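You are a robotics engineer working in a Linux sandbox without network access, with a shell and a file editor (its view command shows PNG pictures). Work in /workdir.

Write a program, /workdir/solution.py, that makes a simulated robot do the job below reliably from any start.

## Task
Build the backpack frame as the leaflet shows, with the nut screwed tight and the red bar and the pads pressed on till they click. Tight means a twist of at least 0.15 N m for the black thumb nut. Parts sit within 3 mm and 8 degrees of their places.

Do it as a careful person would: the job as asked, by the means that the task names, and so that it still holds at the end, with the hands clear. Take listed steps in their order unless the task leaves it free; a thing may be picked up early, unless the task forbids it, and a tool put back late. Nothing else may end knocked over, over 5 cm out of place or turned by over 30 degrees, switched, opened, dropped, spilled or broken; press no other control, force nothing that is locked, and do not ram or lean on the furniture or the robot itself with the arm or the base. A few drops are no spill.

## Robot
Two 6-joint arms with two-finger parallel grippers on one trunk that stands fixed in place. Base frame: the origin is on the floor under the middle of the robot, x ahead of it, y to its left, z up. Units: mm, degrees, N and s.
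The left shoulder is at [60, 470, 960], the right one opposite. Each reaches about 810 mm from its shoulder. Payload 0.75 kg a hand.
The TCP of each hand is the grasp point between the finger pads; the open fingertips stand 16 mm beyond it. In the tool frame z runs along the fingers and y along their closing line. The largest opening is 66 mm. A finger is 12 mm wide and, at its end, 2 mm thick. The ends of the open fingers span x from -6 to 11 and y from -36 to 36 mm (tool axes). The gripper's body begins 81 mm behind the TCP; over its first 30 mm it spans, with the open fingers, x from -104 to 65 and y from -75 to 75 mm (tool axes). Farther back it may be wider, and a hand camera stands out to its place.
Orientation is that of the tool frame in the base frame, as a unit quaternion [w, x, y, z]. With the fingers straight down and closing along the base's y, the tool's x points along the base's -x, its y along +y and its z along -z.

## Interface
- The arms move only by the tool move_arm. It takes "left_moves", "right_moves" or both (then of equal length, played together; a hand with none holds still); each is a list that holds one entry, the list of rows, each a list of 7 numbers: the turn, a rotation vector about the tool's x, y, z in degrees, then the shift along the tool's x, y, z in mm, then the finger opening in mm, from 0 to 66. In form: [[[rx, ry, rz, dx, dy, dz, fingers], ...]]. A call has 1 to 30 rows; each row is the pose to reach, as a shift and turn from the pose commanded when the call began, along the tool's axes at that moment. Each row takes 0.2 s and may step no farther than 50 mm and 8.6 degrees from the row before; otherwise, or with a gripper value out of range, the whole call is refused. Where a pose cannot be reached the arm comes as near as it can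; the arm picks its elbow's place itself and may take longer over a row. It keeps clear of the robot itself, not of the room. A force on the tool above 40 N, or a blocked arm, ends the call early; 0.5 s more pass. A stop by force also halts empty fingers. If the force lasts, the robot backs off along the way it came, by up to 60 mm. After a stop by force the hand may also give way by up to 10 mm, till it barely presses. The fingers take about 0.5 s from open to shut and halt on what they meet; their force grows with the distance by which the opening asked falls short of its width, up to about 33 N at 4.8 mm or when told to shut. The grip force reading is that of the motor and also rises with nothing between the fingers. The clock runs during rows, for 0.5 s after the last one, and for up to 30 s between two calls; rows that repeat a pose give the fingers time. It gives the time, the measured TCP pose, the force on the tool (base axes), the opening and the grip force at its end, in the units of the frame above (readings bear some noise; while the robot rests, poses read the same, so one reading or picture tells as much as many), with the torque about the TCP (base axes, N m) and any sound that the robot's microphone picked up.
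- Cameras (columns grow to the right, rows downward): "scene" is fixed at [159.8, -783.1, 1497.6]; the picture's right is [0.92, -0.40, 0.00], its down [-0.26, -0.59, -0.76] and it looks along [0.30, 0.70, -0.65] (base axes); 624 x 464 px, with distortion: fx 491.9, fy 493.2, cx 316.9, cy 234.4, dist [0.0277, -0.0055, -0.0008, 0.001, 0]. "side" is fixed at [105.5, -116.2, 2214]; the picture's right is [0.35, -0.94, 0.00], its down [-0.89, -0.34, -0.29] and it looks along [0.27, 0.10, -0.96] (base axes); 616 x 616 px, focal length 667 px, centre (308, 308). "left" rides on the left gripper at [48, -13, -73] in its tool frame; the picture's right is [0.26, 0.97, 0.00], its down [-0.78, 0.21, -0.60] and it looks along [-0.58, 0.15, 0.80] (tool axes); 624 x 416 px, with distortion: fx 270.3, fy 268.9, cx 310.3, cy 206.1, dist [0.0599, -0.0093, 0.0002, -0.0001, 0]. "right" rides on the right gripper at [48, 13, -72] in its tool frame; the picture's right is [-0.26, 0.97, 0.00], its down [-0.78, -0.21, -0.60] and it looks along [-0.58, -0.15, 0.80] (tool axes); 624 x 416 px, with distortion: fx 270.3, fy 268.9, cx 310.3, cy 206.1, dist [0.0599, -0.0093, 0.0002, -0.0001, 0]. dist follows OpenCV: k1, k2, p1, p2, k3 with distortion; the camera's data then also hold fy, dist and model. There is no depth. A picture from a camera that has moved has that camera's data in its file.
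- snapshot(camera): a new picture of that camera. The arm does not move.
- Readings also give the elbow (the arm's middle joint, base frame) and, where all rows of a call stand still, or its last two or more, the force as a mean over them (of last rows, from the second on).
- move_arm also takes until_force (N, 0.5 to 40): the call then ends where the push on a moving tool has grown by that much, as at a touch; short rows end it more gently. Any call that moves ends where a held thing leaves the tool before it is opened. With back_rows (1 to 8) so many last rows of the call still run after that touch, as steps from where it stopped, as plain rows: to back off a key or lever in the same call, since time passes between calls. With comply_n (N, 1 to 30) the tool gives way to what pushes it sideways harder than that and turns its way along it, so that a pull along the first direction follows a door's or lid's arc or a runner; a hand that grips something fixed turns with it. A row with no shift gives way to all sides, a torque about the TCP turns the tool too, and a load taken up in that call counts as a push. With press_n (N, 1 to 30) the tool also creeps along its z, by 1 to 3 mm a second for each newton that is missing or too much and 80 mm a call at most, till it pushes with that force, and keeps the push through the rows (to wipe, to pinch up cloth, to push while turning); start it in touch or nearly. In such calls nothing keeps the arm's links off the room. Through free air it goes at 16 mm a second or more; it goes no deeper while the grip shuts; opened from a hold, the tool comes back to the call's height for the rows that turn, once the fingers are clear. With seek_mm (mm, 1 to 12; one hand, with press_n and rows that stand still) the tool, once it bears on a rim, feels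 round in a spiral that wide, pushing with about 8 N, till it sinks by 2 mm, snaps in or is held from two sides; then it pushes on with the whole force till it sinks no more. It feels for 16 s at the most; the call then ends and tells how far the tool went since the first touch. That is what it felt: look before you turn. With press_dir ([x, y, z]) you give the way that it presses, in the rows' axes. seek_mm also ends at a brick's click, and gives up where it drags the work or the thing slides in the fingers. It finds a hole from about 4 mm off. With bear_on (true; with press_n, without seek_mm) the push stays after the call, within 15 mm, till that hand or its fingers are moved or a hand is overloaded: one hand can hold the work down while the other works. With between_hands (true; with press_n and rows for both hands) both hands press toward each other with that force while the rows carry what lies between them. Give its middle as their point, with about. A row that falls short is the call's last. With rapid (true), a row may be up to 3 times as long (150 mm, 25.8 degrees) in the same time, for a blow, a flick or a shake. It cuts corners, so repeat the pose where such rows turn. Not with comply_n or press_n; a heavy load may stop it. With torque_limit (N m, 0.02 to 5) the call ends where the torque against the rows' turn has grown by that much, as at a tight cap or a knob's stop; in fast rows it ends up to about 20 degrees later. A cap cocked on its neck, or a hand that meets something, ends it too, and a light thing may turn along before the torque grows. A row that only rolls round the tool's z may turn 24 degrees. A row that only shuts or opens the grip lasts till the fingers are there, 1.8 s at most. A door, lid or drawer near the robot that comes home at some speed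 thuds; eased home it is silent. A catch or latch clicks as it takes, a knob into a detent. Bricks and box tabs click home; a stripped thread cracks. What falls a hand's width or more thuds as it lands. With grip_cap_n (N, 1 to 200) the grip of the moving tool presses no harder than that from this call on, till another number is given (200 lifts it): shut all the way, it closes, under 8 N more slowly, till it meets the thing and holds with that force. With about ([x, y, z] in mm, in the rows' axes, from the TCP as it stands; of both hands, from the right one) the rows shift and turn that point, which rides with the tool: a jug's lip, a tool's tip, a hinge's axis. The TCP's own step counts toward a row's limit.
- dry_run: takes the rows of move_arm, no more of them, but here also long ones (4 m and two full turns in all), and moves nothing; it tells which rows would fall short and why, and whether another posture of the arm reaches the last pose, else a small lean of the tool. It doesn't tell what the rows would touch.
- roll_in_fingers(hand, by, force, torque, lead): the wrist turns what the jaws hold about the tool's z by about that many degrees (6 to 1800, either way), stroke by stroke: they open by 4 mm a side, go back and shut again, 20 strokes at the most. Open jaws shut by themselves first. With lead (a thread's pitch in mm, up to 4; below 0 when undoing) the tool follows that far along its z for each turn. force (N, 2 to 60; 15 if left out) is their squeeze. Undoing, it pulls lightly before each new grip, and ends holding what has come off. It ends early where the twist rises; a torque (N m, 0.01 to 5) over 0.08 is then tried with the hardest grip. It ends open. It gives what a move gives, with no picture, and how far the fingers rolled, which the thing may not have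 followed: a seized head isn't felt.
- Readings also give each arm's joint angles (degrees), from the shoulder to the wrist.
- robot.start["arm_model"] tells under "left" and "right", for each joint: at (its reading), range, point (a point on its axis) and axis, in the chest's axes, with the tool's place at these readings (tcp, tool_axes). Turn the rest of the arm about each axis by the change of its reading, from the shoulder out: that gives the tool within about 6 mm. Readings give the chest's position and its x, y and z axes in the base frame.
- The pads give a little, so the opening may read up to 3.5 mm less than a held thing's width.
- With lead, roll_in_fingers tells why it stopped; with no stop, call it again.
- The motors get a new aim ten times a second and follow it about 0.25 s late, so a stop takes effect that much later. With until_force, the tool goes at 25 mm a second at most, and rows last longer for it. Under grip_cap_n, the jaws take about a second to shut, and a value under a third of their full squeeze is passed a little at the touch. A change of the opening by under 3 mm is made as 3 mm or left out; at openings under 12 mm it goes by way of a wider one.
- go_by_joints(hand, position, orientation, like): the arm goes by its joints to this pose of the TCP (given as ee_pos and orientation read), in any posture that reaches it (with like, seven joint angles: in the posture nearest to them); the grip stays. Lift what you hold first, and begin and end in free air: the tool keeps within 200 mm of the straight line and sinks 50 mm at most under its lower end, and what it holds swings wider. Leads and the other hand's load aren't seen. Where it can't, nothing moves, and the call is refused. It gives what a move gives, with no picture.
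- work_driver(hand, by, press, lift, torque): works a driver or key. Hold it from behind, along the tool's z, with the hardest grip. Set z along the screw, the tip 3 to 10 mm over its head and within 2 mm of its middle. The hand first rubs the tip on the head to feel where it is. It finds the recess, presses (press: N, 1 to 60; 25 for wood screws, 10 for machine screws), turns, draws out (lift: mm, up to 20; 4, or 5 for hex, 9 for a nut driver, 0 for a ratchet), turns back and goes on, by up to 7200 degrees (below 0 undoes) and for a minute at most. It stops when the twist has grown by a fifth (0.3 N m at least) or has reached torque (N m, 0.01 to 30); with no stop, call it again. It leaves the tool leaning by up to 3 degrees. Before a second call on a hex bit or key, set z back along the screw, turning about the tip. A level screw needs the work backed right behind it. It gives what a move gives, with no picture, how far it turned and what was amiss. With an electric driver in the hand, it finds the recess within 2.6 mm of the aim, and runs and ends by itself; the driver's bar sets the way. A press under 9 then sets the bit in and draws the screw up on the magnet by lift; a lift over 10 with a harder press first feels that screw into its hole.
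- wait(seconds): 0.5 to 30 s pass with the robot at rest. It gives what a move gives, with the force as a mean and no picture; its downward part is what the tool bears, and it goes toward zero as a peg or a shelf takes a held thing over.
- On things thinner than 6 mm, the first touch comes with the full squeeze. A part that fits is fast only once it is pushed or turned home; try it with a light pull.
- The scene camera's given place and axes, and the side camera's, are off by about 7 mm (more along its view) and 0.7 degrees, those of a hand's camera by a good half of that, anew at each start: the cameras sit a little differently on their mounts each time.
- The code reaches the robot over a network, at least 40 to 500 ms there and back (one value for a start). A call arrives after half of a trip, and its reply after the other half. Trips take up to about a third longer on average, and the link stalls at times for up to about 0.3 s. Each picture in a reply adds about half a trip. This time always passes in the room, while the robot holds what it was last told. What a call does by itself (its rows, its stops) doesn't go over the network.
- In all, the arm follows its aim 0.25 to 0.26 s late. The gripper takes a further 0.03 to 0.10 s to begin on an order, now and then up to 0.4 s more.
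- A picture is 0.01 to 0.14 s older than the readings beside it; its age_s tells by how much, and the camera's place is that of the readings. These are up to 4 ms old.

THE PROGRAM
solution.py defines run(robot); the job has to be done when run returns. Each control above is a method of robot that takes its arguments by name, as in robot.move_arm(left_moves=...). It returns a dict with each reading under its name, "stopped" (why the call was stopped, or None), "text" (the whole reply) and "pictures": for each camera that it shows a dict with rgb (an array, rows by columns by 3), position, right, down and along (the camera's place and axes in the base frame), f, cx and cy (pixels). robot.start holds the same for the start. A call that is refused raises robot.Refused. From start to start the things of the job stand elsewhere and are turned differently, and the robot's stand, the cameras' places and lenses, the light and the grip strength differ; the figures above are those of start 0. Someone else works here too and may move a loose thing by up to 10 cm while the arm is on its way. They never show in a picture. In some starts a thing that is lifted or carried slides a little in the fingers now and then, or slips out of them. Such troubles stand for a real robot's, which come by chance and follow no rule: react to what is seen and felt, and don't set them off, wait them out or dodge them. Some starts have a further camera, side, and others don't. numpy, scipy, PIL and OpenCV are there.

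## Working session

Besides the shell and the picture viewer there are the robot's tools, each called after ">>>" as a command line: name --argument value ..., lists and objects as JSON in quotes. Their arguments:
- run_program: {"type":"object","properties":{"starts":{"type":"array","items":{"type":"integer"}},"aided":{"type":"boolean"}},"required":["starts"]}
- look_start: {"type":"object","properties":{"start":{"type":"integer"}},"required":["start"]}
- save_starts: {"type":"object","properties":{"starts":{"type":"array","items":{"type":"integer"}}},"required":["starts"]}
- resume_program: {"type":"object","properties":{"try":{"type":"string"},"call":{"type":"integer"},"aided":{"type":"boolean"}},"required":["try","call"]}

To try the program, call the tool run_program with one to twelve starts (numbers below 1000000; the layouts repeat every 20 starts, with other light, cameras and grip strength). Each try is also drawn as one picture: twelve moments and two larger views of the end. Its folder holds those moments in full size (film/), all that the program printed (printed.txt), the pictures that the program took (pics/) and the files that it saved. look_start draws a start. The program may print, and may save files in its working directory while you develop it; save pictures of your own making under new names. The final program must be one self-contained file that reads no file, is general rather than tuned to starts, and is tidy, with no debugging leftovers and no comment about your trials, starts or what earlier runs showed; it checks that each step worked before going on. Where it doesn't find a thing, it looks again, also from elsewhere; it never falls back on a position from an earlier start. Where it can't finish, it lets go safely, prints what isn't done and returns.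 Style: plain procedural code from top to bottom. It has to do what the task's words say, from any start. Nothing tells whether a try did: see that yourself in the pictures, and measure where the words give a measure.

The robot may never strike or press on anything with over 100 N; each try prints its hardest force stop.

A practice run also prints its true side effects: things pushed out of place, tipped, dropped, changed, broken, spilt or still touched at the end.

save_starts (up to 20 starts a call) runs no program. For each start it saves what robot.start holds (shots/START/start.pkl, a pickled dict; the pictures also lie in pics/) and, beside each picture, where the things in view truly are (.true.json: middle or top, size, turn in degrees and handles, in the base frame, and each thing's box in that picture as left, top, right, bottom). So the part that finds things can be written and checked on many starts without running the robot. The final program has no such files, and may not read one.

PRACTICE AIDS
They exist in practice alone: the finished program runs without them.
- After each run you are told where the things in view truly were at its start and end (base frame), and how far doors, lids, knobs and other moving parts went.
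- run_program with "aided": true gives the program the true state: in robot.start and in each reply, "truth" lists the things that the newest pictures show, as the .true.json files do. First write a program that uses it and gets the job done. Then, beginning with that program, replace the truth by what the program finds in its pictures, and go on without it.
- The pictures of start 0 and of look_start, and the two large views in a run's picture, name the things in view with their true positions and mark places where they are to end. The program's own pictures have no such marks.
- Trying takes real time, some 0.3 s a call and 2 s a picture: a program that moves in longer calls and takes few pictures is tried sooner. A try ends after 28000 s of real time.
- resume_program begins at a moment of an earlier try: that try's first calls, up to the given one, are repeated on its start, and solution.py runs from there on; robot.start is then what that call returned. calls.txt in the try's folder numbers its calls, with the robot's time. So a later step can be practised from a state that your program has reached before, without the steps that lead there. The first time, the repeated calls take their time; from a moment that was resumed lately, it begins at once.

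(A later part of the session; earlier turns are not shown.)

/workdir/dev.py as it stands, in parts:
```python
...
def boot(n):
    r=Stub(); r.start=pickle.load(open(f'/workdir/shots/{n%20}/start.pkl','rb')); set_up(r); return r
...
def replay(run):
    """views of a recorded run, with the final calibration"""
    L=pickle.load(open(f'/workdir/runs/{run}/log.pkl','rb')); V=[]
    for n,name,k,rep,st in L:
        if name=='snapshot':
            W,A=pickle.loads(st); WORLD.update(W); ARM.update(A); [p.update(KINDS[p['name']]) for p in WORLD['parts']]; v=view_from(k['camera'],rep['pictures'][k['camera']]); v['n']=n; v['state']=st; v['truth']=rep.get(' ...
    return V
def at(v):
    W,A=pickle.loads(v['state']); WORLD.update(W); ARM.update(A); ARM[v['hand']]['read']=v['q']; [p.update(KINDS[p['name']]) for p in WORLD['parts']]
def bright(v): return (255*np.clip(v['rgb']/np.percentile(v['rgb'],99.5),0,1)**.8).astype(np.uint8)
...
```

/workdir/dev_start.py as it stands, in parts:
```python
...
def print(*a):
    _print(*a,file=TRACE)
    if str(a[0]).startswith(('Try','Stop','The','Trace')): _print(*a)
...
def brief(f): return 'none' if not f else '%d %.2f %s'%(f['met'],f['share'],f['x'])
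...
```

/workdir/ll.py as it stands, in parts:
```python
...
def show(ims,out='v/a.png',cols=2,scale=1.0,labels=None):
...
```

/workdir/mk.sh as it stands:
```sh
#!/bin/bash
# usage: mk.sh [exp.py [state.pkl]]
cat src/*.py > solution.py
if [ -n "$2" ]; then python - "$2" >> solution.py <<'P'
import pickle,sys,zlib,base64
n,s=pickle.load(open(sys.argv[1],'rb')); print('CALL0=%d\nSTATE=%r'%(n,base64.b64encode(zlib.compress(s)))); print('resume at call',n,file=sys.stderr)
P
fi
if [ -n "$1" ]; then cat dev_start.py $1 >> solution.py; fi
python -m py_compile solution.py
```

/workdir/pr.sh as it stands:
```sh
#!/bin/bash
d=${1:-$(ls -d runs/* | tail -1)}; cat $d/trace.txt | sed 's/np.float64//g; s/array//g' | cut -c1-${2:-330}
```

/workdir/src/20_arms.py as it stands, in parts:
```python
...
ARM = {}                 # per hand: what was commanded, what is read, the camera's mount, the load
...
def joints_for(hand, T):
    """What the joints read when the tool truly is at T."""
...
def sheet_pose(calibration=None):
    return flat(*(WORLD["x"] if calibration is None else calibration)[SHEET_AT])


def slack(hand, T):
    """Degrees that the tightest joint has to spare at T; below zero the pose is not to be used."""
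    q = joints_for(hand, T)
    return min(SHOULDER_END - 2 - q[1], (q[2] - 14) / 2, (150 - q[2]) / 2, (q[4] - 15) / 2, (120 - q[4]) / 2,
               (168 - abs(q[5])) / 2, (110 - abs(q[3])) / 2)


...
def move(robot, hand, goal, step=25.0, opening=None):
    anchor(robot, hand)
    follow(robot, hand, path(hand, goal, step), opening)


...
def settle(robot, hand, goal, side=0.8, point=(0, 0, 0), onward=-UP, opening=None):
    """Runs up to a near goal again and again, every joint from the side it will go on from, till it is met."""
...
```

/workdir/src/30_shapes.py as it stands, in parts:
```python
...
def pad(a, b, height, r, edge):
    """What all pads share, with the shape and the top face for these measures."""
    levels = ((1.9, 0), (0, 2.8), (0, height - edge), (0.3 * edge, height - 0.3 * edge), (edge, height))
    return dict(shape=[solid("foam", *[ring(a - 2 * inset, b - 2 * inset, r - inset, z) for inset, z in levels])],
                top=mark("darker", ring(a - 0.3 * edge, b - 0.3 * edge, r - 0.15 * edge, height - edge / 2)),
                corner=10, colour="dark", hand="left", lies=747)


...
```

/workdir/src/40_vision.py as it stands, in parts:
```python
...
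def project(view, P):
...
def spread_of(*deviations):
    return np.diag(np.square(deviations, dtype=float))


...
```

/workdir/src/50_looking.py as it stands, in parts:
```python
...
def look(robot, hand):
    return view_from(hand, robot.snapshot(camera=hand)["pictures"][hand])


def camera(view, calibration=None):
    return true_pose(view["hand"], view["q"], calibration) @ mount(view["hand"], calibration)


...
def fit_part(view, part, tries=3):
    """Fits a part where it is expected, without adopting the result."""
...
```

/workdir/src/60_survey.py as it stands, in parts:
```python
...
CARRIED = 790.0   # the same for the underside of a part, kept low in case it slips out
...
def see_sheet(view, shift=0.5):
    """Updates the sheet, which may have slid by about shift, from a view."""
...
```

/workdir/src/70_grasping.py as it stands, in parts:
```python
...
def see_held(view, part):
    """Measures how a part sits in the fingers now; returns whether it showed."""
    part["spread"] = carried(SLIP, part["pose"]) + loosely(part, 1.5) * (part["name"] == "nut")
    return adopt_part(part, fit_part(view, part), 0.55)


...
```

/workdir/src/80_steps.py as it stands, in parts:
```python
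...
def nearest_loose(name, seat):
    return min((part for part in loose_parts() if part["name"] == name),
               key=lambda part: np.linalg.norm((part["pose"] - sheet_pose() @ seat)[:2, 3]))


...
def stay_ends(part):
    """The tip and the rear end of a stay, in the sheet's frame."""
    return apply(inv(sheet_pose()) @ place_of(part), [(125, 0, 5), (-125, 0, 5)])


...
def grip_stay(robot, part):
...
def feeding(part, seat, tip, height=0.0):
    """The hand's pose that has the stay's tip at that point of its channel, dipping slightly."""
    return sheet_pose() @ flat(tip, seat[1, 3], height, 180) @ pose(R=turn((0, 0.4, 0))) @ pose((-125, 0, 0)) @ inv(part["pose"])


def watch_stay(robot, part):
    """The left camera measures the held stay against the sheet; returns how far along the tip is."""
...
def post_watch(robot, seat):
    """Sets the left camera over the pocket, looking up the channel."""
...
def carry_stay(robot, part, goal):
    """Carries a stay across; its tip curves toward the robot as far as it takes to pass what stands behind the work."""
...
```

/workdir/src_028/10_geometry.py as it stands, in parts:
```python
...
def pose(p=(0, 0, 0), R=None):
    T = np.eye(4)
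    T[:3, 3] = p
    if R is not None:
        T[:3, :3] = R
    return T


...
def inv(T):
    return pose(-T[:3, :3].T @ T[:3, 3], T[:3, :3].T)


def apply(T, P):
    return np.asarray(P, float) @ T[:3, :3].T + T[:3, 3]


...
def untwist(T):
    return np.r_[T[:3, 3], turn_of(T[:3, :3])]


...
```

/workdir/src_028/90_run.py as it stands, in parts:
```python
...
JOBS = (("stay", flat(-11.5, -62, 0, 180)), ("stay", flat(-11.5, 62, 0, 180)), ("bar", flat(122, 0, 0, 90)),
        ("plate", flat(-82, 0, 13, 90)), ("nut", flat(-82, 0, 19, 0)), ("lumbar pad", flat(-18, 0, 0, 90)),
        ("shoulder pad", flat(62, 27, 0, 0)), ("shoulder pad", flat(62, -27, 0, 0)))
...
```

```bash
cd /workdir; ./pr.sh runs/035_start65 200 | sed -n 1,100p
```

```text
  survey left 4 
     bar [ 633.0  315.9  746.6]/0.3/3.3 0.87 
     plate [ 628.0  401.5  755.5]/0.2/0.3 0.98 
     lumbar pad [ 448.5  308.7  748.3]/89.9/1.2 0.90 
     shoulder pad [ 495.8  404.0  748.7]/90.2/2.8 0.95 
     shoulder pad [ 426.4  396.8  748.3]/158.4/1.1 0.88 
     nut [ 516.9  293.9  747.6]/0.3/1.7 0.90
  survey right 4 
     stay [ 592.9 -344.4  755.7]/15.2/0.5 0.97 
     stay [ 576.9 -286.9  755.2]/15.4/0.4 0.97
==== stay
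checkpoint job0 44 t 93.6
  slide [568.7  81.1 -89.8] [ 508.7   51.1 -114.8] 7
   47 sheet True 337 0.97 [ 0.5  0.4  0.3 -0.0 -0.0 -0.1] -> [569.1  80.6 743.1 -89.9] [570, 80, 755]/-90/0
   53 grip miss [ 0.9 -1.5  0.2] open 32 lean 0 w 19.2 q5 58
   58 sheet True 331 1.00 [-0.3  1.1 -0.3  0.0  0.1 -0.1] -> [ 510.2   54.1  743.1 -114.4] [511, 54, 755]/-114/0
   62 again stay 100 0.89 [-0.2 -0.4  0.6 -0.0  0.2  0.0] 0.8 [ 576.9 -287.4  755.8]/15.4/0.6 | [577, -288, 761]/105/90 [593, -346, 761]/105/90
   64 again stay 86 0.99 [ 0.3  0.3  0.0  0.0  0.1  0.3] 0.4 [ 577.1 -287.1  755.8]/15.6/0.7 | [577, -288, 761]/105/90 [593, -346, 761]/105/90
   70 grip miss [ 1.1  0.4  0.3] open 30 lean 20 w 8.4 q5 10
   74 held True 36 0.97 [-0.6 -0.2  1.3  0.0 -0.7 -0.4] X [-84.7  -0.2  50.7] [-19.5   0.0] w 8.4 | 
   79 sheet True 343 0.99 [-0.1 -0.1 -0.0 -0.0  0.0 -0.0] -> [ 510.1   54.1  743.1 -114.4] [511, 54, 755]/-114/0
   79 stay 38 0.88 [ 0.1 -0.7 -0.6 -0.0  0.0 -0.0] [ 46.0 -61.0   8.1] [296.0 -61.4  10.6] F [-3.2 -3.7  2.8]
   89 sheet True 343 0.99 [-0.4  0.3 -0.1 -0.0  0.0 -0.0] -> [ 510.6   54.4  743.1 -114.4] [511, 54, 755]/-115/0
   89 stay 31 0.74 [-1.3 -0.1  1.1 -0.0 -0.4  0.3] [ -1.6 -62.3   5.2] [248.4 -61.4   6.1] F [-5.7 -6.2  3.9]
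   91 sheet True 344 0.99 [-0.2  0.1 -0.1 -0.0  0.0 -0.0] -> [ 510.8   54.5  743.1 -114.4] [512, 54, 755]/-115/0
   91 stay 47 0.83 [-0.4  0.1 -0.1  0.0 -0.2  0.0] [-49.7 -61.9   5.4] [200.3 -62.3   6.2] F [-5.6 -7.0  5.5]
   93 sheet True 341 0.98 [-0.1  0.0 -0.0 -0.0 -0.0 -0.0] -> [ 510.8   54.5  743.1 -114.4] [512, 54, 755]/-115/0
   93 stay 65 0.89 [ 1.0  0.0 -1.3 -0.0 -0.3 -0.2] [-97.5 -61.5   3.5] [152.5 -62.6   4.7] F [-6.8 -7.2  5.8]
   95 sheet True 343 0.97 [-2.7  0.3  0.0 -0.0  0.0 -0.2] -> [ 512.2   56.8  743.1 -114.6] [513, 56, 755]/-115/0
   95 stay 61 0.88 [ 0.3  0.2 -0.3  0.0 -0.3 -0.1] [-136.1  -63.2    1.9] [113.9 -62.6   4.4] F [ -7.4 -10.3   4.4]
   95 release [-11.1 -62.9  -1.9]/-179.9/0.6
   99 sheet True 288 0.99 [-0.6 -0.6 -0.0 -0.0 -0.0  0.0] -> [ 512.0   57.6  743.1 -114.6] [513, 56, 755]/-115/0
   99 again stay 72 1.00 [ 1.4 -0.1 -0.4 -0.0  0.8 -0.0] 1.4 [ 460.3   94.2  740.8]/65.5/1.3 | [462, 93, 749]/156/90 [593, -345, 761]/105/90
==== stay
checkpoint job1 99 t 196.5
   104 again stay 103 0.92 [ 0.2 -0.4 -0.3 -0.0 -0.3  0.2] 0.5 [ 593.2 -344.7  755.4]/15.4/0.2 | [462, 93, 749]/156/90 [593, -345, 761]/105/90
   106 again stay 94 0.99 [-0.0 -0.0  0.9  0.0  0.5  0.3] 0.9 [ 593.2 -344.8  756.2]/15.7/0.7 | [462, 93, 749]/156/90 [593, -345, 761]/105/90
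   111 grip miss [ 0.6  1.0  0.1] open 30 lean 20 w 8.4 q5 -8
   114 held True 36 1.00 [-1.2 -0.1  0.1  0.0 -0.2 -0.3] X [-84.4  -0.1  50.9] [-19.9   0.0] w 8.4 | 
   117 sheet True 335 0.99 [ 0.6 -0.3  0.3 -0.0 -0.0 -0.0] -> [ 511.5   57.2  743.1 -114.6] [513, 56, 755]/-115/0
   117 stay 39 0.94 [-0.2  0.7 -0.4  0.0 -0.2 -0.3] [ 44.3  61.8   9.3] [ 294.3   62.1   10.2] F [-4.5 -2.3  3.3]
   123 sheet True 311 0.98 [-15.2   0.2   0.0  -0.0  -0.0   0.3] -> [ 518.1   70.9  743.1 -114.4] [519, 70, 755]/-114/0
   123 stay 39 0.92 [ 0.1 -1.2 -0.2 -0.0 -0.2 -0.4] [ 13.2  64.0   3.8] [ 263.1   60.4    5.0] F [-7.0 -4.3  1.9]
Trying again: the stay missed its loop
  slide [ 518.1   70.9 -114.4] [ 508.1   60.9 -119.4] 2
   130 sheet True 332 0.96 [ 0.8  0.7  1.2  0.1 -0.0 -0.2] -> [ 518.1   70.2  743.3 -114.5] [519, 69, 755]/-115/0
   134 grip miss [ 0.9  2.5  0.3] open 32 lean 0 w 19.2 q5 84
   139 sheet True 329 0.99 [-0.1 -0.2 -0.4 -0.0  0.1  0.3] -> [ 507.3   61.8  743.2 -119.3] [508, 62, 755]/-119/0
   144 held True 38 1.00 [-0.2  0.0 -1.4 -0.0  0.9  0.4] X [-83.4  -0.5  52.6] [-20.3  -0.0] w 8.4 | 
   147 sheet True 320 0.99 [-0.3 -1.0 -0.3  0.0  0.0 -0.1] -> [ 506.4   62.4  743.2 -119.4] [508, 62, 755]/-119/0
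   147 stay 37 0.83 [ 0.0  0.4 -0.4  0.0 -0.2 -0.6] [ 44.5  64.2   9.6] [ 294.4   62.1   10.7] F [-4.7 -2.1  3.2]
   153 sheet True 271 0.98 [-16.3   0.5  -0.1  -0.1   0.0   3.1] -> [ 514.8   76.1  743.2 -116.2] [516, 76, 755]/-116/0
   153 stay 42 0.91 [ 0.1 -0.6 -0.4 -0.0 -0.1  0.1] [ 15.3  62.3   3.5] [ 264.8   47.7    5.7] F [-7.5 -6.0  1.4]
Trying again: the stay missed its loop
  slide [ 514.8   76.1 -116.2] [ 504.8   76.1 -121.2] 2
   160 sheet True 336 0.96 [-0.0  0.2 -0.4 -0.0  0.0 -0.0] -> [ 515.1   76.0  743.1 -116.3] [516, 76, 755]/-116/0
   163 grip miss [ 1.5  1.8  0.3] open 32 lean 0 w 19.2 q5 86
   168 sheet True 331 0.99 [-0.2 -0.4 -0.0 -0.0 -0.0  0.1] -> [ 505.2   76.7  743.1 -121.0] [507, 76, 755]/-121/0
   173 held True 35 1.00 [-0.4  0.7 -3.8 -0.0  2.9  0.7] X [-81.5  -0.0  56.7] [-22.8  -0.0] w 8.4 | 
   176 sheet True 332 0.99 [-0.0 -0.1 -0.1 -0.0  0.0 -0.0] -> [ 505.1   76.7  743.1 -121.0] [507, 76, 755]/-121/0
   176 stay 36 0.88 [-0.2  0.1 -0.2  0.0 -0.2 -0.3] [ 46.1  62.4  10.0] [ 296.1   61.0   10.9] F [-3.6 -2.2  3.6]
   185 sheet True 329 0.99 [-0.3  0.1 -0.0  0.0 -0.0  0.0] -> [ 505.4   76.9  743.1 -120.9] [507, 76, 755]/-121/0
   185 stay 36 0.82 [-0.3 -0.2  0.0 -0.0 -0.1 -0.2] [-3.1 63.1  4.7] [ 246.8   61.3    6.3] F [-7.0 -5.8  1.1]
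   187 sheet True 331 0.99 [-0.0  0.1 -0.0  0.0 -0.0  0.0] -> [ 505.4   76.9  743.1 -120.9] [507, 76, 755]/-121/0
   187 stay 49 0.87 [-0.3 -0.5 -0.3 -0.0 -0.1  0.4] [-49.6  61.9   4.3] [ 200.4   62.7    6.2] F [-7.5 -6.6  2.7]
   189 sheet True 328 0.98 [-0.1 -0.2 -0.1  0.0 -0.0  0.0] -> [ 505.3   77.1  743.1 -120.9] [507, 77, 755]/-121/0
   189 stay 66 0.93 [ 0.6 -0.4 -0.6 -0.0 -0.1  0.1] [-96.5  63.1   2.7] [ 153.4   63.2    5.7] F [-9.2 -7.6  2.8]
   191 sheet True 321 0.97 [-3.6 -0.3  0.1 -0.0 -0.1  0.3] -> [ 507.1   80.4  743.1 -120.6] [509, 80, 755]/-121/0
   191 stay 64 0.93 [ 0.1  0.1 -0.8  0.0 -0.2 -0.1] [-135.4   62.2    2.5] [ 114.6   61.1    4.7] F [-11.4 -10.5   3.3]
   191 release [-10.3  61.6  -1.4]/179.7/0.5
   195 sheet True 238 1.00 [-0.6  0.2  0.0 -0.0 -0.0 -0.0] -> [ 507.7   81.0  743.1 -120.6] [509, 80, 755]/-121/0
   195 again stay 66 1.00 [ 1.8 -0.1 -0.1  0.0  0.8  0.1] 1.8 [ 566.4   59.4  741.6]/59.2/1.3 | [462, 121, 749]/149/90 [567, 59, 749]/149/90
==== bar
checkpoint job2 195 t 377.0
  slide [ 507.7   81.0 -120.6] [ 507.7   91.0 -145.6] 6
   200 sheet True 340 0.98 [ 0.7 -0.3 -0.1 -0.0  0.0 -0.0] -> [ 507.2   80.4  743.1 -120.6] [509, 80, 755]/-121/0
   208 grip miss [ 0.4  1.7  0.3] open 32 lean 0 w 19.2 q5 91
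   213 sheet True 329 0.99 [-0.5  0.4  0.2  0.0 -0.0 -0.2] -> [ 508.5   89.5  743.1 -144.9] [510, 89, 755]/-145/0
   216 again bar 119 0.79 [-0.1 -0.5  0.2 -2.7 -0.9 -0.2] 0.7 [ 633.3  316.5  746.6]/0.1/0.2 | [635, 315, 756]/-90/0
   219 grip miss [ 1.5  0.1  0.3] open 50 lean 0 w 32.5 q5 -16
   221 held True 156 0.99 [ 0.2 -0.1 -0.4 -0.2 -0.2 -0.5] X [-4.9 -0.1 21.0] [ 0.1  0.2] w 32.5 | [635, 316, 799]/-90/0
   223 sheet True 111 0.97 [ 0.4  0.3  0.2  0.0 -0.0 -0.0] -> [ 508.4   89.3  743.1 -144.9] [510, 89, 755]/-145/0
   223 held True 155 0.99 [ 0.0  0.0 -0.0 -0.1  0.0 -0.0] X [-4.9 -0.1 21.0] [ 0.1  0.3] w 32.5 | [406, 17, 796]/-145/0
      off [-0.1 -4.2 43.4 -0.3  0.1 -0.4]
   226 sheet True 107 0.98 [-0.3 -0.0  0.3 -0.0  0.1 -0.1] -> [ 508.4   89.3  743.2 -144.9] [510, 89, 755]/-145/0
   226 held True 153 0.97 [-0.1 -0.0  0.1 -0.1  0.0  0.0] X [-4.8 -0.1 20.9] [ 0.0  0.4] w 32.5 | [410, 18, 769]/-145/0
      off [ 0.6 -0.8 16.3 -0.1  0.1  0.2]
   232 lowered [ 1.6 -0.3  2.0 -0.0 -0.4  0.1] F [ 0.2  0.1  2.6] q5 1
   < 234 move_arm ['heard: snap'] w 32.5 66.0
   234 release [122.1   1.3  -0.6]/90.1/0.2
==== plate
checkpoint job3 236 t 457.2
  slide [ 508.4   89.3 -144.9] [ 448.4   89.3 -144.9] 7
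   239 sheet True 296 0.98 [-0.3  0.3  0.0  0.0  0.0  0.1] -> [ 508.8   89.2  743.2 -144.8] [510, 88, 755]/-145/0
   246 grip miss [ 1.8  2.3  0.6] open 32 lean 0 w 19.2 q5 117
   251 sheet True 291 0.99 [-0.6 -1.2 -0.3 -0.0  0.1  0.4] -> [ 450.0   90.6  743.1 -144.4] [452, 90, 755]/-145/0
   254 again plate 161 1.00 [-0.0  0.4  0.9  0.2 -0.2 -0.1] 1.0 [ 627.9  401.8  756.4]/0.1/0.2 | [630, 400, 758]/-90/0
   260 grip miss [ 1.1  0.8  0.3] open 64 lean 0 w 46.8 q5 -8
   262 held True 173 0.99 [ 0.2 -0.0 -0.4 -1.1  0.0  0.1] X [ 3.0 -0.0 12.3] [ 0.1  1.1] w 46.8 | [632, 399, 799]/-90/1
   265 sheet True 89 0.85 [-0.3  0.0 -0.2  0.0  0.0  0.1] -> [ 450.2   90.8  743.1 -144.3] [452, 90, 755]/-145/0
```

```bash
cd /workdir; cat > t3.py <<'EOF'
exec(open('dev.py').read())
boot(0); ims=[];lab=[]
for run,ns in (('035_start66',(62,70,95,99,109,115,126,133,176,181,208,214)),('035_start65',(79,89,117,123))):
    for v in replay(run):
        if v['n'] in ns:
            at(v); see_sheet(v,2)
            p=ARM['right']['holds']; sv=np.sign(stay_ends(p)[0,1])
            T=inv(camera(v))@sheet_pose()@pose((22,62*sv,6))
            c=project(v,T[:3,3]).astype(int); r=28;k=7
            im=np.pad(bright(v),((r,r),(r,r),(0,0)))[c[1]:c[1]+2*r,c[0]:c[0]+2*r]
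            ims.append(cv2.resize(im,None,fx=k,fy=k,interpolation=cv2.INTER_CUBIC)); lab.append('%s %d'%(run[-2:],v['n']))
ll.show(ims,cols=4,scale=1,labels=lab)
EOF
python t3.py
```

```text
(no output)
```

View /workdir/v/a.png

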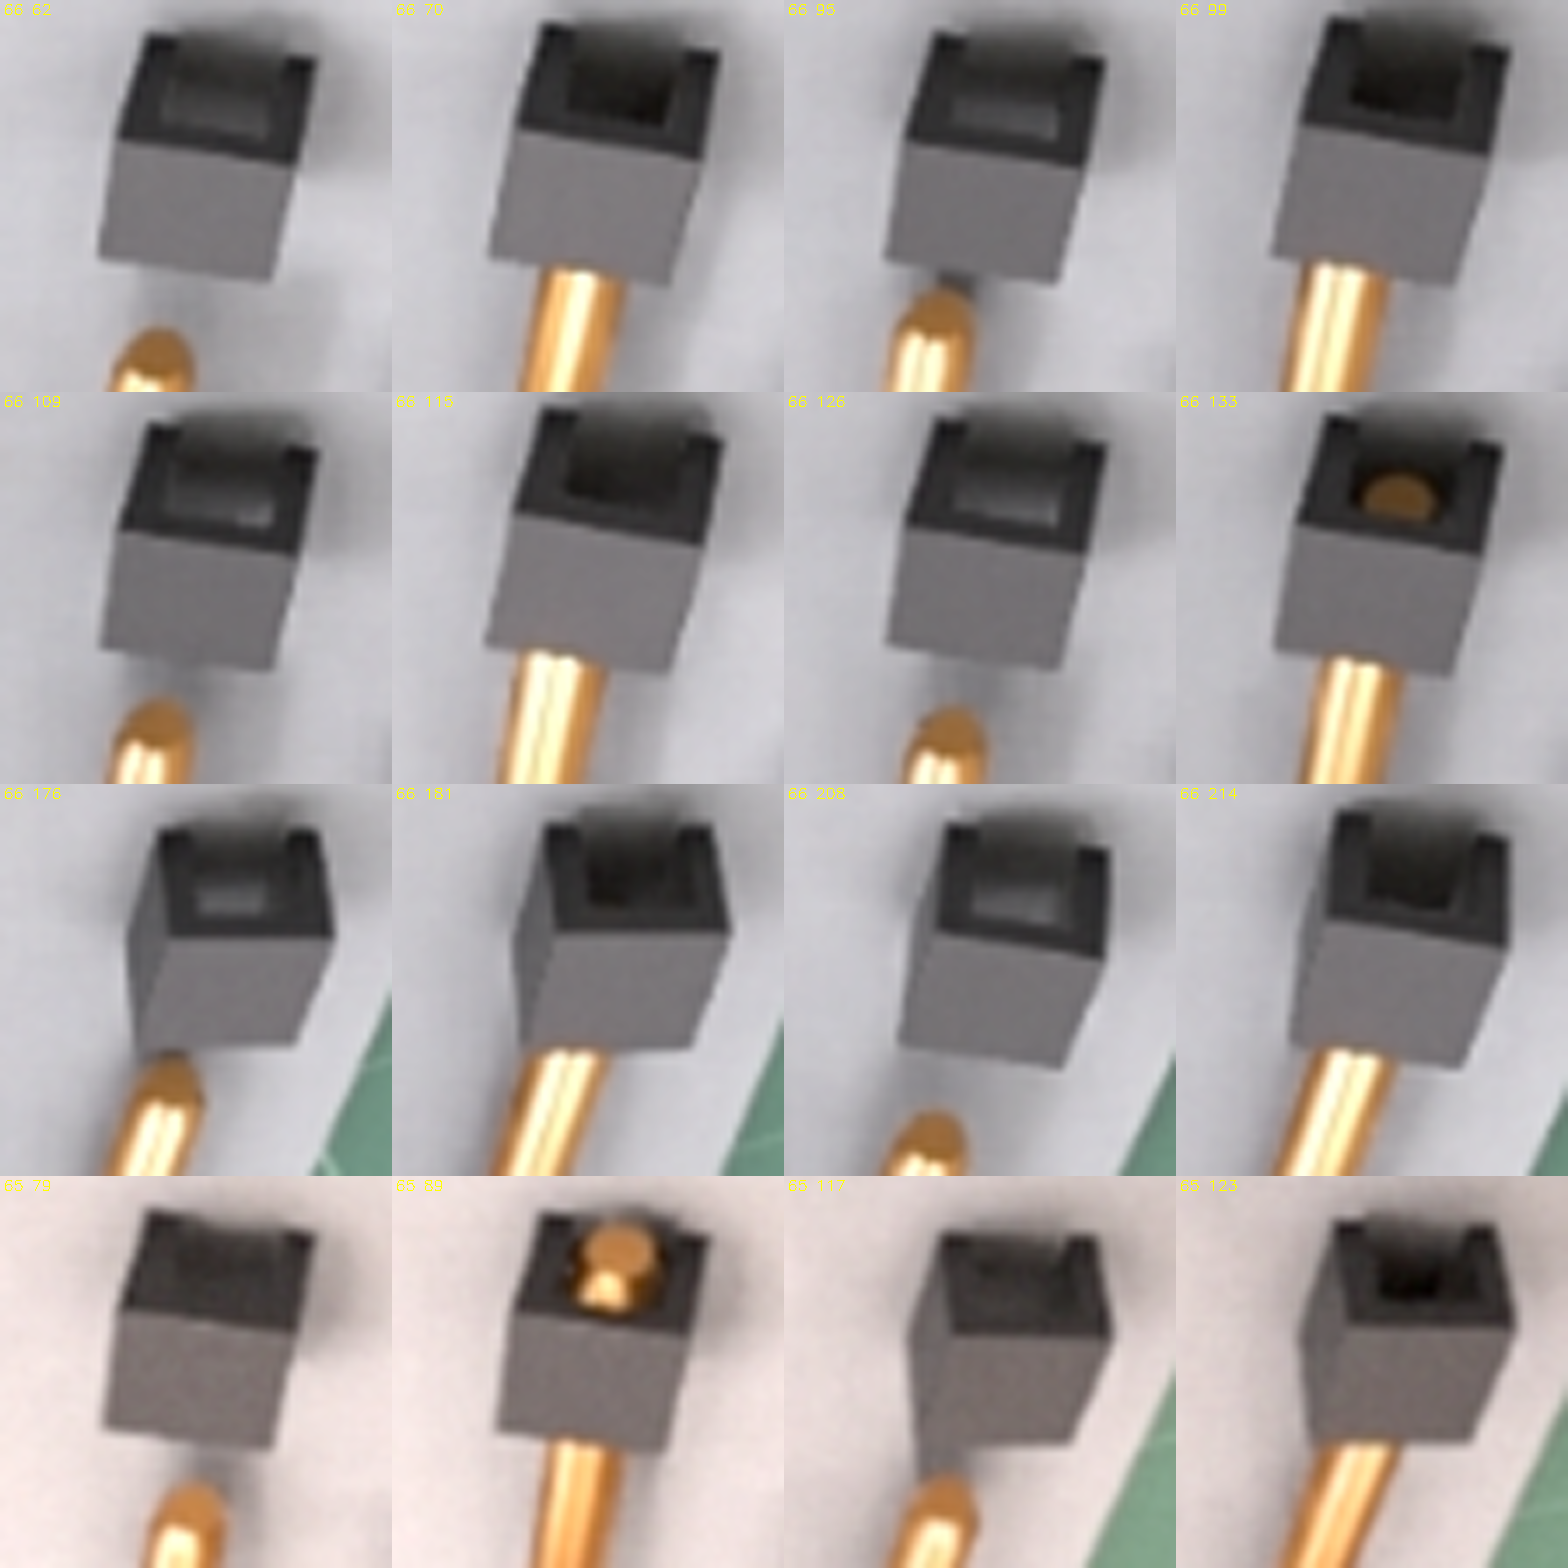

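```bash
cd /workdir; cat mkstate.py; ls runs/035_start66; cat > exp.py <<'EOF'
def enter_loop(robot, part, seat):
    onward = -sheet_pose()[:3, 0]
    carry_stay(robot, part, feeding(part, seat, 50, CARRIED - sheet_pose()[2, 3]))
    see_held(look(robot, "right"), part)
    for _ in range(3):
        before = feeding(part, seat, 45, 4)
        settle(robot, "right", before, point=apply(part["pose"], (125, 0, 5)), side=1.5)
        watch_stay(robot, part)
        if np.linalg.norm(stay_ends(part)[0] - (45, seat[1, 3], 9)) < 5:
            break
    settle(robot, "right", feeding(part, seat, 35), point=apply(part["pose"], (125, 0, 5)), side=1, onward=onward)
    print('settled', *stay_ends(part))
    watch_stay(robot, part)
    goals=[feeding(part, seat, u) for u in (30,25,20,15,10,5,0,-5)]
    for G in goals:
        move(robot, "right", G, 5)
        print('by readings', *stay_ends(part), 'dq', (ARM['right']['read']-joints_for('right',G))*10)
        v=look(robot,'left'); see_sheet(v,2); 
        f=fit_part(v,dict(part,spread=spread_of(2,2,2,0,.8,1))); print('     rod', brief(f), *apply(inv(sheet_pose())@camera(v)@f['T'],[(125,0,5),(-125,0,5)]), 'F', R.F['right'])
    move(robot, "right", feeding(part, seat, 50), 7)
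def main(R):
    name,seat=JOBS[0]
    part=nearest_loose(name,seat); post_watch(R,seat); grip_stay(R,part)
    for k in range(3): enter_loop(R,part,seat)
EOF
./mk.sh exp.py runs/035_start66/state_job0.pkl
```

```text
"""mkstate.py run call: a full state for resuming just after the snapshot with that number"""
import pickle,sys,glob
run,n=sys.argv[1],int(sys.argv[2])
best=max((pickle.load(open(f,'rb')) for f in glob.glob(f'runs/{run}/state_job*.pkl')),key=lambda s:(s[0]<=n,s[0]))
W,A=pickle.loads(best[1])
st=[e[4] for e in pickle.load(open(f'runs/{run}/log.pkl','rb')) if e[0]==n][0]
W2,A=pickle.loads(st); W.update(W2)
pickle.dump((n,pickle.dumps((W,A))),open('st.pkl','wb'))
calls.txt
film
film.png
log.pkl
pics
printed.txt
solution.py
state_job0.pkl
state_job1.pkl
state_job2.pkl
state_job3.pkl
state_job4.pkl
state_job5.pkl
state_job6.pkl
state_job7.pkl
state_job8.pkl
trace.txtresume at call 43
```

>>> resume_program --try "035_start66" --call 43 --aided true

```text
start 66: the program ran to its end; ended at 146 s after 25 calls; force stops 0; side effects: frame stay is still touched; picture: runs/036_start66/film.png
truly, at the start (base frame, mm): frame stay middle [554.0, -297.0, 761.0], turned 107.0 degrees; frame stay middle [572.0, -354.0, 761.0], turned 107.0 degrees; teal hip plate middle [580.0, 400.0, 758.0], turned -90.0 degrees; red top bar middle [596.0, 326.0, 756.0], turned 77.0 degrees; black thumb nut middle [461.0, 337.0, 754.0], turned -48.0 degrees; shoulder pad middle [448.0, 403.0, 757.0], turned -90.0 degrees; shoulder pad middle [377.0, 370.0, 757.0], turned -23.0 degrees; lumbar pad middle [381.0, 283.0, 759.0], turned 175.0 degrees; pad board middle [520.0, 355.0, 748.0], turned -90.0 degrees; backpack frame sheet middle [520.0, 80.0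, 755.0], turned -90.0 degrees
truly, at the end (base frame, mm): frame stay middle [459.0, -75.0, 749.0], turned 180.0 degrees; frame stay middle [572.0, -354.0, 761.0], turned 107.0 degrees; teal hip plate middle [580.0, 400.0, 758.0], turned -90.0 degrees; red top bar middle [596.0, 326.0, 756.0], turned 77.0 degrees; black thumb nut middle [461.0, 337.0, 754.0], turned -48.0 degrees; shoulder pad middle [448.0, 403.0, 757.0], turned -90.0 degrees; shoulder pad middle [377.0, 370.0, 757.0], turned -23.0 degrees; lumbar pad middle [381.0, 283.0, 759.0], turned 175.0 degrees; backpack frame sheet middle [520.0, 80.0, 755.0], turned -90.0 degrees; pad board middle [520.0, 355.0, 748.0], turned -90.0 degrees; stay board middle [563.0, -327.0, 750.0], turned -73.0 degrees; leaflet middle [778.0, 24.0, 873.0], turned -100.0 degrees; lining middle [876.0, 387.0, 759.0], its own corners [[847.0, 448.0, 741.0], [773.0, 326.0, 752.0], [960.0, 383.0, 741.0], [882.0, 506.0, 741.0]], 30% lying open
Traceback (most recent call last):
  File "solution.py", line 1985, in run
    if 'main' in globals(): main(R)
                            ~~~~^^^
  File "solution.py", line 2014, in main
    for k in range(3): enter_loop(R,part,seat)
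                       ~~~~~~~~~~^^^^^^^^^^^^^
  File "solution.py", line 2009, in enter_loop
    f=fit_part(v,dict(part,spread=spread_of(2,2,2,0,.8,1))); print('     rod', brief(f), *apply(inv(sheet_pose())@camera(v)@f['T'],[(125,0,5),(-125,0,5)]), 'F', R.F['right'])
                                                                                                                            ~^^^^^
TypeError: 'NoneType' object is not subscriptable
```

```bash
cd /workdir; python - <<'EOF'
s=open('exp.py').read()
s=s.replace("f=fit_part(v,dict(part,spread=spread_of(2,2,2,0,.8,1)))","part['spread']=spread_of(2,2,2,0,.8,1); f=fit_part(v,part)")
open('exp.py','w').write(s)
EOF
./mk.sh exp.py runs/035_start66/state_job0.pkl
```

```text
resume at call 43
```

>>> resume_program --try "035_start66" --call 43 --aided true

```text
start 66: the program ran to its end; ended at 234 s after 96 calls; force stops 0; side effects: frame stay is still touched; picture: runs/037_start66/film.png
truly, at the start (base frame, mm): frame stay middle [554.0, -297.0, 761.0], turned 107.0 degrees; frame stay middle [572.0, -354.0, 761.0], turned 107.0 degrees; teal hip plate middle [580.0, 400.0, 758.0], turned -90.0 degrees; red top bar middle [596.0, 326.0, 756.0], turned 77.0 degrees; black thumb nut middle [461.0, 337.0, 754.0], turned -48.0 degrees; shoulder pad middle [448.0, 403.0, 757.0], turned -90.0 degrees; shoulder pad middle [377.0, 370.0, 757.0], turned -23.0 degrees; lumbar pad middle [381.0, 283.0, 759.0], turned 175.0 degrees; pad board middle [520.0, 355.0, 748.0], turned -90.0 degrees; backpack frame sheet middle [520.0, 80.0, 755.0], turned -90.0 degrees
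truly, at the end (base frame, mm): frame stay middle [457.0, -89.0, 749.0], turned 180.0 degrees; frame stay middle [572.0, -354.0, 761.0], turned 107.0 degrees; teal hip plate middle [580.0, 400.0, 758.0], turned -90.0 degrees; red top bar middle [596.0, 326.0, 756.0], turned 77.0 degrees; black thumb nut middle [461.0, 337.0, 754.0], turned -48.0 degrees; shoulder pad middle [448.0, 403.0, 757.0], turned -90.0 degrees; shoulder pad middle [377.0, 370.0, 757.0], turned -23.0 degrees; lumbar pad middle [381.0, 283.0, 759.0], turned 175.0 degrees; backpack frame sheet middle [521.0, 84.0, 755.0], turned -91.0 degrees; pad board middle [520.0, 355.0, 748.0], turned -90.0 degrees; stay board middle [563.0, -327.0, 750.0], turned -73.0 degrees; leaflet middle [778.0, 24.0, 873.0], turned -100.0 degrees; lining middle [876.0, 387.0, 759.0], its own corners [[847.0, 448.0, 741.0], [773.0, 326.0, 752.0], [960.0, 383.0, 741.0], [882.0, 506.0, 741.0]], 30% lying open
```

```bash
cd /workdir; ./pr.sh runs/037_start66 200
```

```text
   47 again stay 99 0.87 [ 0.3 -0.8  0.6 -0.0 -0.2  0.2] 1.1 [ 558.6 -291.6  757.5]/17.1/0.4 | [554, -297, 761]/107/90 [572, -354, 761]/107/90
   49 again stay 89 0.99 [ 0.3 -0.1  0.3 -0.0  0.2  0.2] 0.4 [ 558.9 -291.6  757.7]/17.2/0.6 | [554, -297, 761]/107/90 [572, -354, 761]/107/90
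   57 grip miss [ 0.9  1.1  0.3] open 30 lean 21 w 8.3 q5 34
   61 held True 46 1.00 [-1.7  0.3 -1.4  0.0  0.6  0.0] X [-83.8   0.3  52.3] [-20.7  -0.0] w 8.3 | 
   64 sheet True 344 0.99 [ 0.1 -0.5  0.1 -0.0 -0.1  0.1] -> [522.5  85.7 743.1 -89.8] [520, 80, 755]/-90/0
   64 stay 32 0.84 [-0.4  1.7  0.7  0.0 -0.2  0.3] [ 44.8 -64.4  10.0] [294.8 -62.2  10.4] F [-3.7 -2.2  2.1]
settled [ 35.2 -61.6   5.3] [285.2 -62.0   6.7]
   66 sheet True 343 0.99 [ 0.1 -0.0  0.0 -0.0 -0.0 -0.0] -> [522.6  85.6 743.1 -89.8] [520, 80, 755]/-90/0
   66 stay 34 0.83 [ 0.0  0.7 -0.1  0.0 -0.0 -0.1] [ 35.2 -62.1   5.2] [285.2 -62.8   6.5] F [-6.6 -4.7  2.7]
by readings [ 30.1 -60.8   4.6] [280.1 -61.8   5.9] dq [-1.0  1.5 -0.7  2.5  0.1 -0.4]
   68 sheet True 345 0.99 [ 0.1 -0.0  0.1 -0.0 -0.0 -0.0] -> [522.6  85.6 743.1 -89.8] [520, 80, 755]/-90/0
     rod 32 0.82 [ 0.0 -0.0 -0.2 -0.0 -0.0 -0.1] [ 30.1 -60.5   4.5] [280.1 -62.1   5.6] F [-6.9 -3.5  2.8]
by readings [ 24.8 -64.2   3.6] [274.8 -62.9   6.7] dq [ 2.1 -0.7  1.0 -4.9 -0.6  2.3]
   70 sheet True 346 0.99 [ 0.0 -0.1 -0.2 -0.0  0.1 -0.0] -> [522.5  85.4 743.1 -89.8] [520, 80, 755]/-90/0
     rod 32 0.82 [ 0.0 -0.3 -0.2 -0.0 -0.0 -0.1] [ 24.5 -63.6   3.5] [274.5 -62.6   6.5] F [-5.3 -4.7  2.6]
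by readings [ 18.8 -62.4   4.7] [268.8 -62.4   6.6] dq [ 1.1  0.9 -1.8 -0.8  2.3  2.8]
   72 sheet True 345 0.99 [-0.1  0.0 -0.2 -0.0  0.1 -0.0] -> [522.5  85.3 743.1 -89.8] [520, 80, 755]/-90/0
     rod 31 0.76 [ 0.0 -0.5 -0.3 -0.0 -0.0 -0.2] [ 18.8 -61.6   4.5] [268.8 -62.4   6.3] F [-5.4 -3.9  2.0]
by readings [ 16.4 -60.9   4.3] [266.4 -60.3   6.3] dq [-2.7  1.5 -2.1 -0.6  2.3 -3.0]
   74 sheet True 345 0.99 [-0.1  0.0 -0.1  0.0  0.1 -0.0] -> [522.5  85.3 743.2 -89.8] [520, 80, 755]/-90/0
     rod 32 0.82 [ 0.0 -0.4 -0.3 -0.0 -0.0  0.0] [ 16.4 -60.5   4.1] [266.3 -59.9   5.9] F [-6.8 -5.4  2.8]
by readings [  9.3 -61.9   4.9] [259.3 -61.5   7.0] dq [ 0.3  0.8 -2.6 -1.7  2.7  1.8]
   76 sheet True 351 0.99 [-1.2  0.3 -0.0 -0.0  0.0 -0.3] -> [522.8  86.5 743.2 -90.2] [521, 81, 755]/-90/0
     rod 29 0.72 [ 0.3 -0.1 -1.2 -0.0 -0.3 -0.1] [ 10.5 -61.7   4.4] [260.5 -60.6   5.2] F [-7.0 -5.0  2.5]
by readings [  7.4 -64.0   5.5] [257.4 -61.8   7.5] dq [-0.6 -2.6  3.3 -0.2  1.1 -1.7]
   78 sheet True 350 0.99 [-0.0 -0.0 -0.0 -0.0  0.0 -0.0] -> [522.8  86.5 743.2 -90.2] [521, 81, 755]/-90/0
     rod 33 0.81 [ 0.3 -0.0 -1.0 -0.0 -0.2 -0.7] [  7.2 -62.5   5.0] [257.2 -63.2   6.0] F [-4.7 -5.2  2.5]
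by readings [  0.2 -62.6   5.3] [250.2 -61.2   7.1] dq [ 1.5 -0.5  0.1 -0.9 -1.0  2.2]
   80 sheet True 350 0.99 [ 0.0 -0.0  0.0 -0.0 -0.0  0.0] -> [522.8  86.5 743.2 -90.2] [521, 81, 755]/-90/0
     rod 35 0.88 [ 0.3  0.2 -1.2  0.0 -0.3 -0.5] [ -0.1 -61.6   4.6] [249.9 -62.6   5.3] F [-7.2 -5.0  2.3]
by readings [ -2.4 -61.8   5.4] [247.6 -59.2   6.8] dq [-2.0 -0.8  1.6  0.7 -2.7 -6.3]
   82 sheet True 351 0.99 [ 0.0  0.0 -0.0 -0.0  0.0 -0.0] -> [522.9  86.5 743.2 -90.2] [521, 81, 755]/-90/0
     rod 32 0.76 [-0.1 -0.0 -0.8 -0.0 -0.4 -0.2] [ -2.3 -61.3   5.4] [247.7 -59.7   5.2] F [-7.6 -6.1  3.3]
   86 held True 48 1.00 [ 0.4 -1.6  2.4 -0.0 -0.9 -0.1] X [-84.8   0.8  49.6] [-19.5  -0.0] w 8.5 | 
   89 sheet True 345 0.98 [ 0.5 -0.3  0.1 -0.0 -0.0 -0.0] -> [522.6  86.1 743.2 -90.2] [520, 81, 755]/-90/0
   89 stay 29 0.75 [ 0.7  1.0 -1.4  0.0  0.3 -0.1] [ 43.2 -62.6   6.5] [293.2 -62.4   9.9] F [-3.5 -2.2  3.0]
settled [ 34.7 -62.5   4.4] [284.7 -62.5   5.6]
   93 sheet True 346 0.99 [ 0.2  0.0  0.1 -0.0 -0.1  0.0] -> [522.7  86.0 743.2 -90.2] [520, 81, 755]/-90/0
   93 stay 31 0.76 [ 0.0  0.2 -0.1  0.0 -0.0 -0.3] [ 34.6 -62.2   4.4] [284.6 -63.2   5.5] F [-7.1 -3.8  2.8]
by readings [ 29.9 -64.0   4.3] [279.9 -62.7   6.4] dq [ 0.8 -0.3  1.4 -0.6 -0.7 -2.2]
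   95 sheet True 347 0.99 [ 0.1 -0.0  0.1 -0.0 -0.1  0.0] -> [522.6  86.0 743.2 -90.2] [520, 81, 755]/-90/0
     rod 28 0.70 [ 0.0  0.0 -0.1  0.0 -0.0  0.0] [ 29.9 -64.0   4.4] [279.9 -62.7   6.2] F [-6.5 -4.3  1.6]
by readings [ 24.9 -62.2   4.6] [274.9 -61.9   7.1] dq [ 0.8 -0.2 -0.8 -3.4  0.7  2.7]
   97 sheet True 347 0.99 [-0.0 -0.1 -0.1 -0.0 -0.0  0.0] -> [522.6  86.1 743.2 -90.2] [520, 81, 755]/-90/0
     rod 33 0.81 [ 0.0  0.2 -0.1  0.0 -0.1 -0.1] [ 24.9 -62.2   4.7] [274.9 -62.2   6.9] F [-6.6 -4.9  1.9]
by readings [ 19.2 -62.4   5.3] [269.2 -63.0   6.4] dq [ 0.6  0.2  1.0  3.2 -0.6 -0.4]
   99 sheet True 347 0.99 [ 0.0 -0.1 -0.1 -0.0 -0.0  0.0] -> [522.6  86.1 743.2 -90.2] [520, 81, 755]/-90/0
     rod 33 0.82 [ 0.0 -0.0 -0.2 -0.0 -0.0 -0.3] [ 19.2 -61.8   5.2] [269.2 -63.6   6.1] F [-5.6 -3.9  2.5]
by readings [ 15.1 -61.1   5.1] [265.1 -61.6   6.5] dq [-0.9  0.8 -0.9  1.4  0.7 -0.4]
   101 sheet True 348 0.99 [ 0.0  0.0 -0.0 -0.0 -0.0 -0.0] -> [522.7  86.1 743.1 -90.2] [520, 81, 755]/-90/0
     rod 31 0.82 [ 0.0  0.0 -0.3 -0.0 -0.0 -0.3] [ 15.1 -60.5   4.8] [265.1 -62.4   6.1] F [-7.3 -4.9  1.0]
by readings [  9.2 -60.8   6.1] [259.2 -62.0   6.8] dq [-0.4  0.7 -1.3  3.4  0.7  0.2]
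   103 sheet True 348 0.99 [-0.2  0.0 -0.0 -0.0 -0.0 -0.0] -> [522.8  86.3 743.1 -90.2] [520, 81, 755]/-90/0
     rod 33 0.82 [ 0.2  0.4 -0.8  0.0 -0.1 -0.3] [  9.3 -60.8   5.6] [259.3 -62.8   5.7] F [-7.1 -4.1  1.2]
by readings [  5.2 -62.0   5.0] [255.2 -60.9   7.6] dq [ 0.1  0.3 -3.0 -4.1  2.4  1.5]
   105 sheet True 347 0.99 [ 0.0 -0.1  0.0 -0.0 -0.0  0.0] -> [522.8  86.3 743.1 -90.2] [520, 81, 755]/-90/0
     rod 31 0.77 [ 0.2  0.1 -1.1  0.0 -0.2 -0.1] [  5.0 -61.8   4.4] [255.0 -61.3   6.0] F [-6.5 -5.0  2.0]
by readings [ -0.2 -62.6   5.4] [249.8 -63.1   7.3] dq [ 1.1 -1.1  0.7 -0.6  0.8  3.4]
   107 sheet True 348 0.99 [ 0.1 -0.1  0.0 -0.0 -0.0 -0.0] -> [522.8  86.2 743.1 -90.2] [520, 81, 755]/-90/0
     rod 28 0.71 [ 0.2 -0.4 -0.9 -0.0 -0.2  0.4] [ -0.4 -63.1   4.9] [249.6 -61.8   6.0] F [-6.4 -3.7  2.4]
by readings [ -5.0 -61.3   5.3] [245.0 -60.7   6.8] dq [-1.0  2.0 -4.0  0.3  2.6 -1.4]
   109 sheet True 347 0.99 [-0.0 -0.0  0.0 -0.0 -0.0  0.0] -> [522.8  86.3 743.1 -90.2] [520, 81, 755]/-90/0
     rod 29 0.69 [-0.5 -0.2 -0.4 -0.0 -0.5  0.1] [ -4.4 -61.3   6.1] [245.6 -60.3   5.2] F [-6.6 -4.6  3.4]
   113 held True 49 1.00 [-0.6 -1.5  1.5 -0.0 -0.5  0.1] X [-84.8   0.3  49.4] [-19.3  -0.0] w 8.5 | 
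   116 sheet True 345 0.99 [ 0.3 -0.1  0.1 -0.0 -0.0  0.0] -> [522.8  86.2 743.1 -90.2] [520, 81, 755]/-90/0
   116 stay 33 0.85 [ 0.5  1.3 -1.1  0.0  0.2 -0.0] [ 43.7 -61.9   7.6] [293.6 -61.5  10.3] F [-3.9 -3.5  2.9]
settled [ 35.0 -61.4   4.4] [285.0 -62.3   6.9]
   122 sheet True 346 0.99 [-0.1 -0.2  0.0 -0.0 -0.0  0.0] -> [522.7  86.3 743.1 -90.2] [520, 81, 755]/-90/0
   122 stay 34 0.87 [ 0.0  0.6 -0.1  0.0 -0.1 -0.4] [ 35.2 -61.0   4.4] [285.1 -63.5   6.7] F [-6.1 -3.9  2.5]
by readings [ 28.8 -62.0   4.3] [278.8 -62.1   6.1] dq [ 1.3  1.8 -2.0 -0.3  0.2  1.8]
   124 sheet True 344 0.98 [ 0.1 -0.1  0.1 -0.0 -0.0 -0.0] -> [522.7  86.3 743.1 -90.2] [520, 81, 755]/-90/0
     rod 34 0.85 [ 0.0  0.0  0.0  0.0 -0.1  0.0] [ 28.8 -62.0   4.5] [278.8 -62.1   6.0] F [-5.2 -2.8  2.3]
by readings [ 25.2 -63.3   5.8] [275.2 -62.5   7.2] dq [-0.5 -0.9  0.9  1.7  1.7 -3.1]
   126 sheet True 345 0.99 [ 0.1 -0.0 -0.0 -0.0 -0.0 -0.0] -> [522.7  86.3 743.1 -90.2] [520, 81, 755]/-90/0
     rod 31 0.78 [-0.0 -0.3  0.1 -0.0 -0.1  0.3] [ 25.2 -63.5   6.1] [275.2 -61.6   7.2] F [-7.3 -3.8  0.9]
by readings [ 21.3 -61.4   5.9] [271.3 -60.2   7.7] dq [-2.0 -1.0 -0.4 -1.2  0.2 -4.3]
   128 sheet True 349 0.99 [-0.8  0.1 -0.0 -0.0 -0.0 -0.1] -> [522.8  87.1 743.1 -90.3] [520, 82, 755]/-90/0
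     rod 32 0.80 [ 0.0 -0.2 -0.0 -0.0 -0.1  0.1] [ 22.3 -61.5   6.1] [272.3 -59.2   7.5] F [-1.1 -1.7  2.2]
by readings [ 16.4 -62.9   3.0] [266.4 -62.9   5.3] dq [ 0.8  0.1  3.4 -0.1 -2.9  1.4]
   130 sheet True 356 0.99 [-1.6 -0.0 -0.0 -0.0 -0.0 -0.3] -> [522.9  88.7 743.1 -90.6] [521, 83, 755]/-91/0
     rod 33 0.83 [ 0.0  0.0 -0.2  0.0 -0.1  0.0] [ 18.3 -63.0   3.0] [268.3 -61.6   4.9] F [-6.1 -6.0  2.4]
by readings [ 12.4 -61.5   4.8] [262.4 -60.4   7.1] dq [ 0.8  0.3 -1.6 -2.3  1.8  5.0]
   132 sheet True 366 0.99 [-0.7  0.4  0.0 -0.0 -0.0 -0.1] -> [523.3  89.4 743.1 -90.7] [521, 84, 755]/-91/0
     rod 32 0.79 [ 0.0  0.3 -0.2  0.0 -0.0 -0.2] [ 13.2 -61.7   4.6] [263.2 -61.4   6.9] F [-6.4 -5.1  1.4]
by readings [ 10.0 -63.3   5.8] [260.0 -61.0   7.7] dq [-0.9 -2.7  3.4  0.1  0.1 -1.6]
   134 sheet True 367 0.99 [ 0.0 -0.0  0.0 -0.0 -0.0  0.0] -> [523.3  89.5 743.1 -90.7] [521, 84, 755]/-91/0
     rod 33 0.80 [ 0.2 -0.3 -0.9 -0.0 -0.2 -0.1] [  9.8 -62.8   5.4] [259.8 -61.0   6.3] F [-6.1 -3.7  1.6]
by readings [  2.4 -62.4   6.0] [252.4 -59.2   6.5] dq [-0.1  1.2 -1.2  3.2 -2.8 -5.9]
   136 sheet True 367 0.99 [ 0.1 -0.0  0.0 -0.0 -0.0 -0.0] -> [523.3  89.5 743.1 -90.7] [521, 84, 755]/-91/0
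     rod 33 0.82 [ 0.2 -0.2 -0.7 -0.0 -0.1 -0.3] [  2.3 -61.5   5.6] [252.3 -59.6   5.5] F [-6.4 -4.5  2.8]
by readings [ -2.1 -61.0   5.1] [247.9 -60.0   7.0] dq [ 0.7  0.9 -2.5 -2.0  0.5  4.8]
   138 sheet True 366 0.99 [ 0.1 -0.0  0.0 -0.0 -0.0 -0.0] -> [523.3  89.5 743.1 -90.7] [521, 84, 755]/-91/0
     rod 34 0.81 [-0.2  0.0 -0.7  0.0 -0.5 -0.1] [ -1.9 -60.9   5.5] [248.1 -60.2   5.3] F [-7.1 -4.5  1.8]
```

```bash
cd /workdir; cat > exp.py <<'EOF'
def enter_loop(robot, part, seat, us, step, h):
    onward = -sheet_pose()[:3, 0]
    carry_stay(robot, part, feeding(part, seat, 50, CARRIED - sheet_pose()[2, 3]))
    see_held(look(robot, "right"), part)
    for _ in range(3):
        before = feeding(part, seat, 45, 4)
        settle(robot, "right", before, point=apply(part["pose"], (125, 0, 5)), side=1.5)
        watch_stay(robot, part)
        if np.linalg.norm(stay_ends(part)[0] - (45, seat[1, 3], 9)) < 5:
            break
    settle(robot, "right", feeding(part, seat, 35, h), point=apply(part["pose"], (125, 0, 5)), side=1, onward=onward)
    print('settled', *stay_ends(part)); S=sheet_pose()
    for u in us: move(robot, "right", feeding(part, seat, u, h), step)
    print('by readings', *stay_ends(part))
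    watch_stay(robot, part)
    print('RESULT', us, step, h, untwist(inv(S)@sheet_pose()))
    move(robot, "right", feeding(part, seat, 50), 7)
def main(R):
    name,seat=JOBS[0]
    part=nearest_loose(name,seat); post_watch(R,seat); grip_stay(R,part)
    for k in range(3):
        for a in (((-5,),2,0),((25,15,5,-5),5,0),((-5,),5,1.2),((-5,),5,0)):
            if slack('right',feeding(part,seat,-5))>0: enter_loop(R,part,seat,*a)
EOF
./mk.sh exp.py runs/035_start66/state_job0.pkl
```

```text
resume at call 43
```

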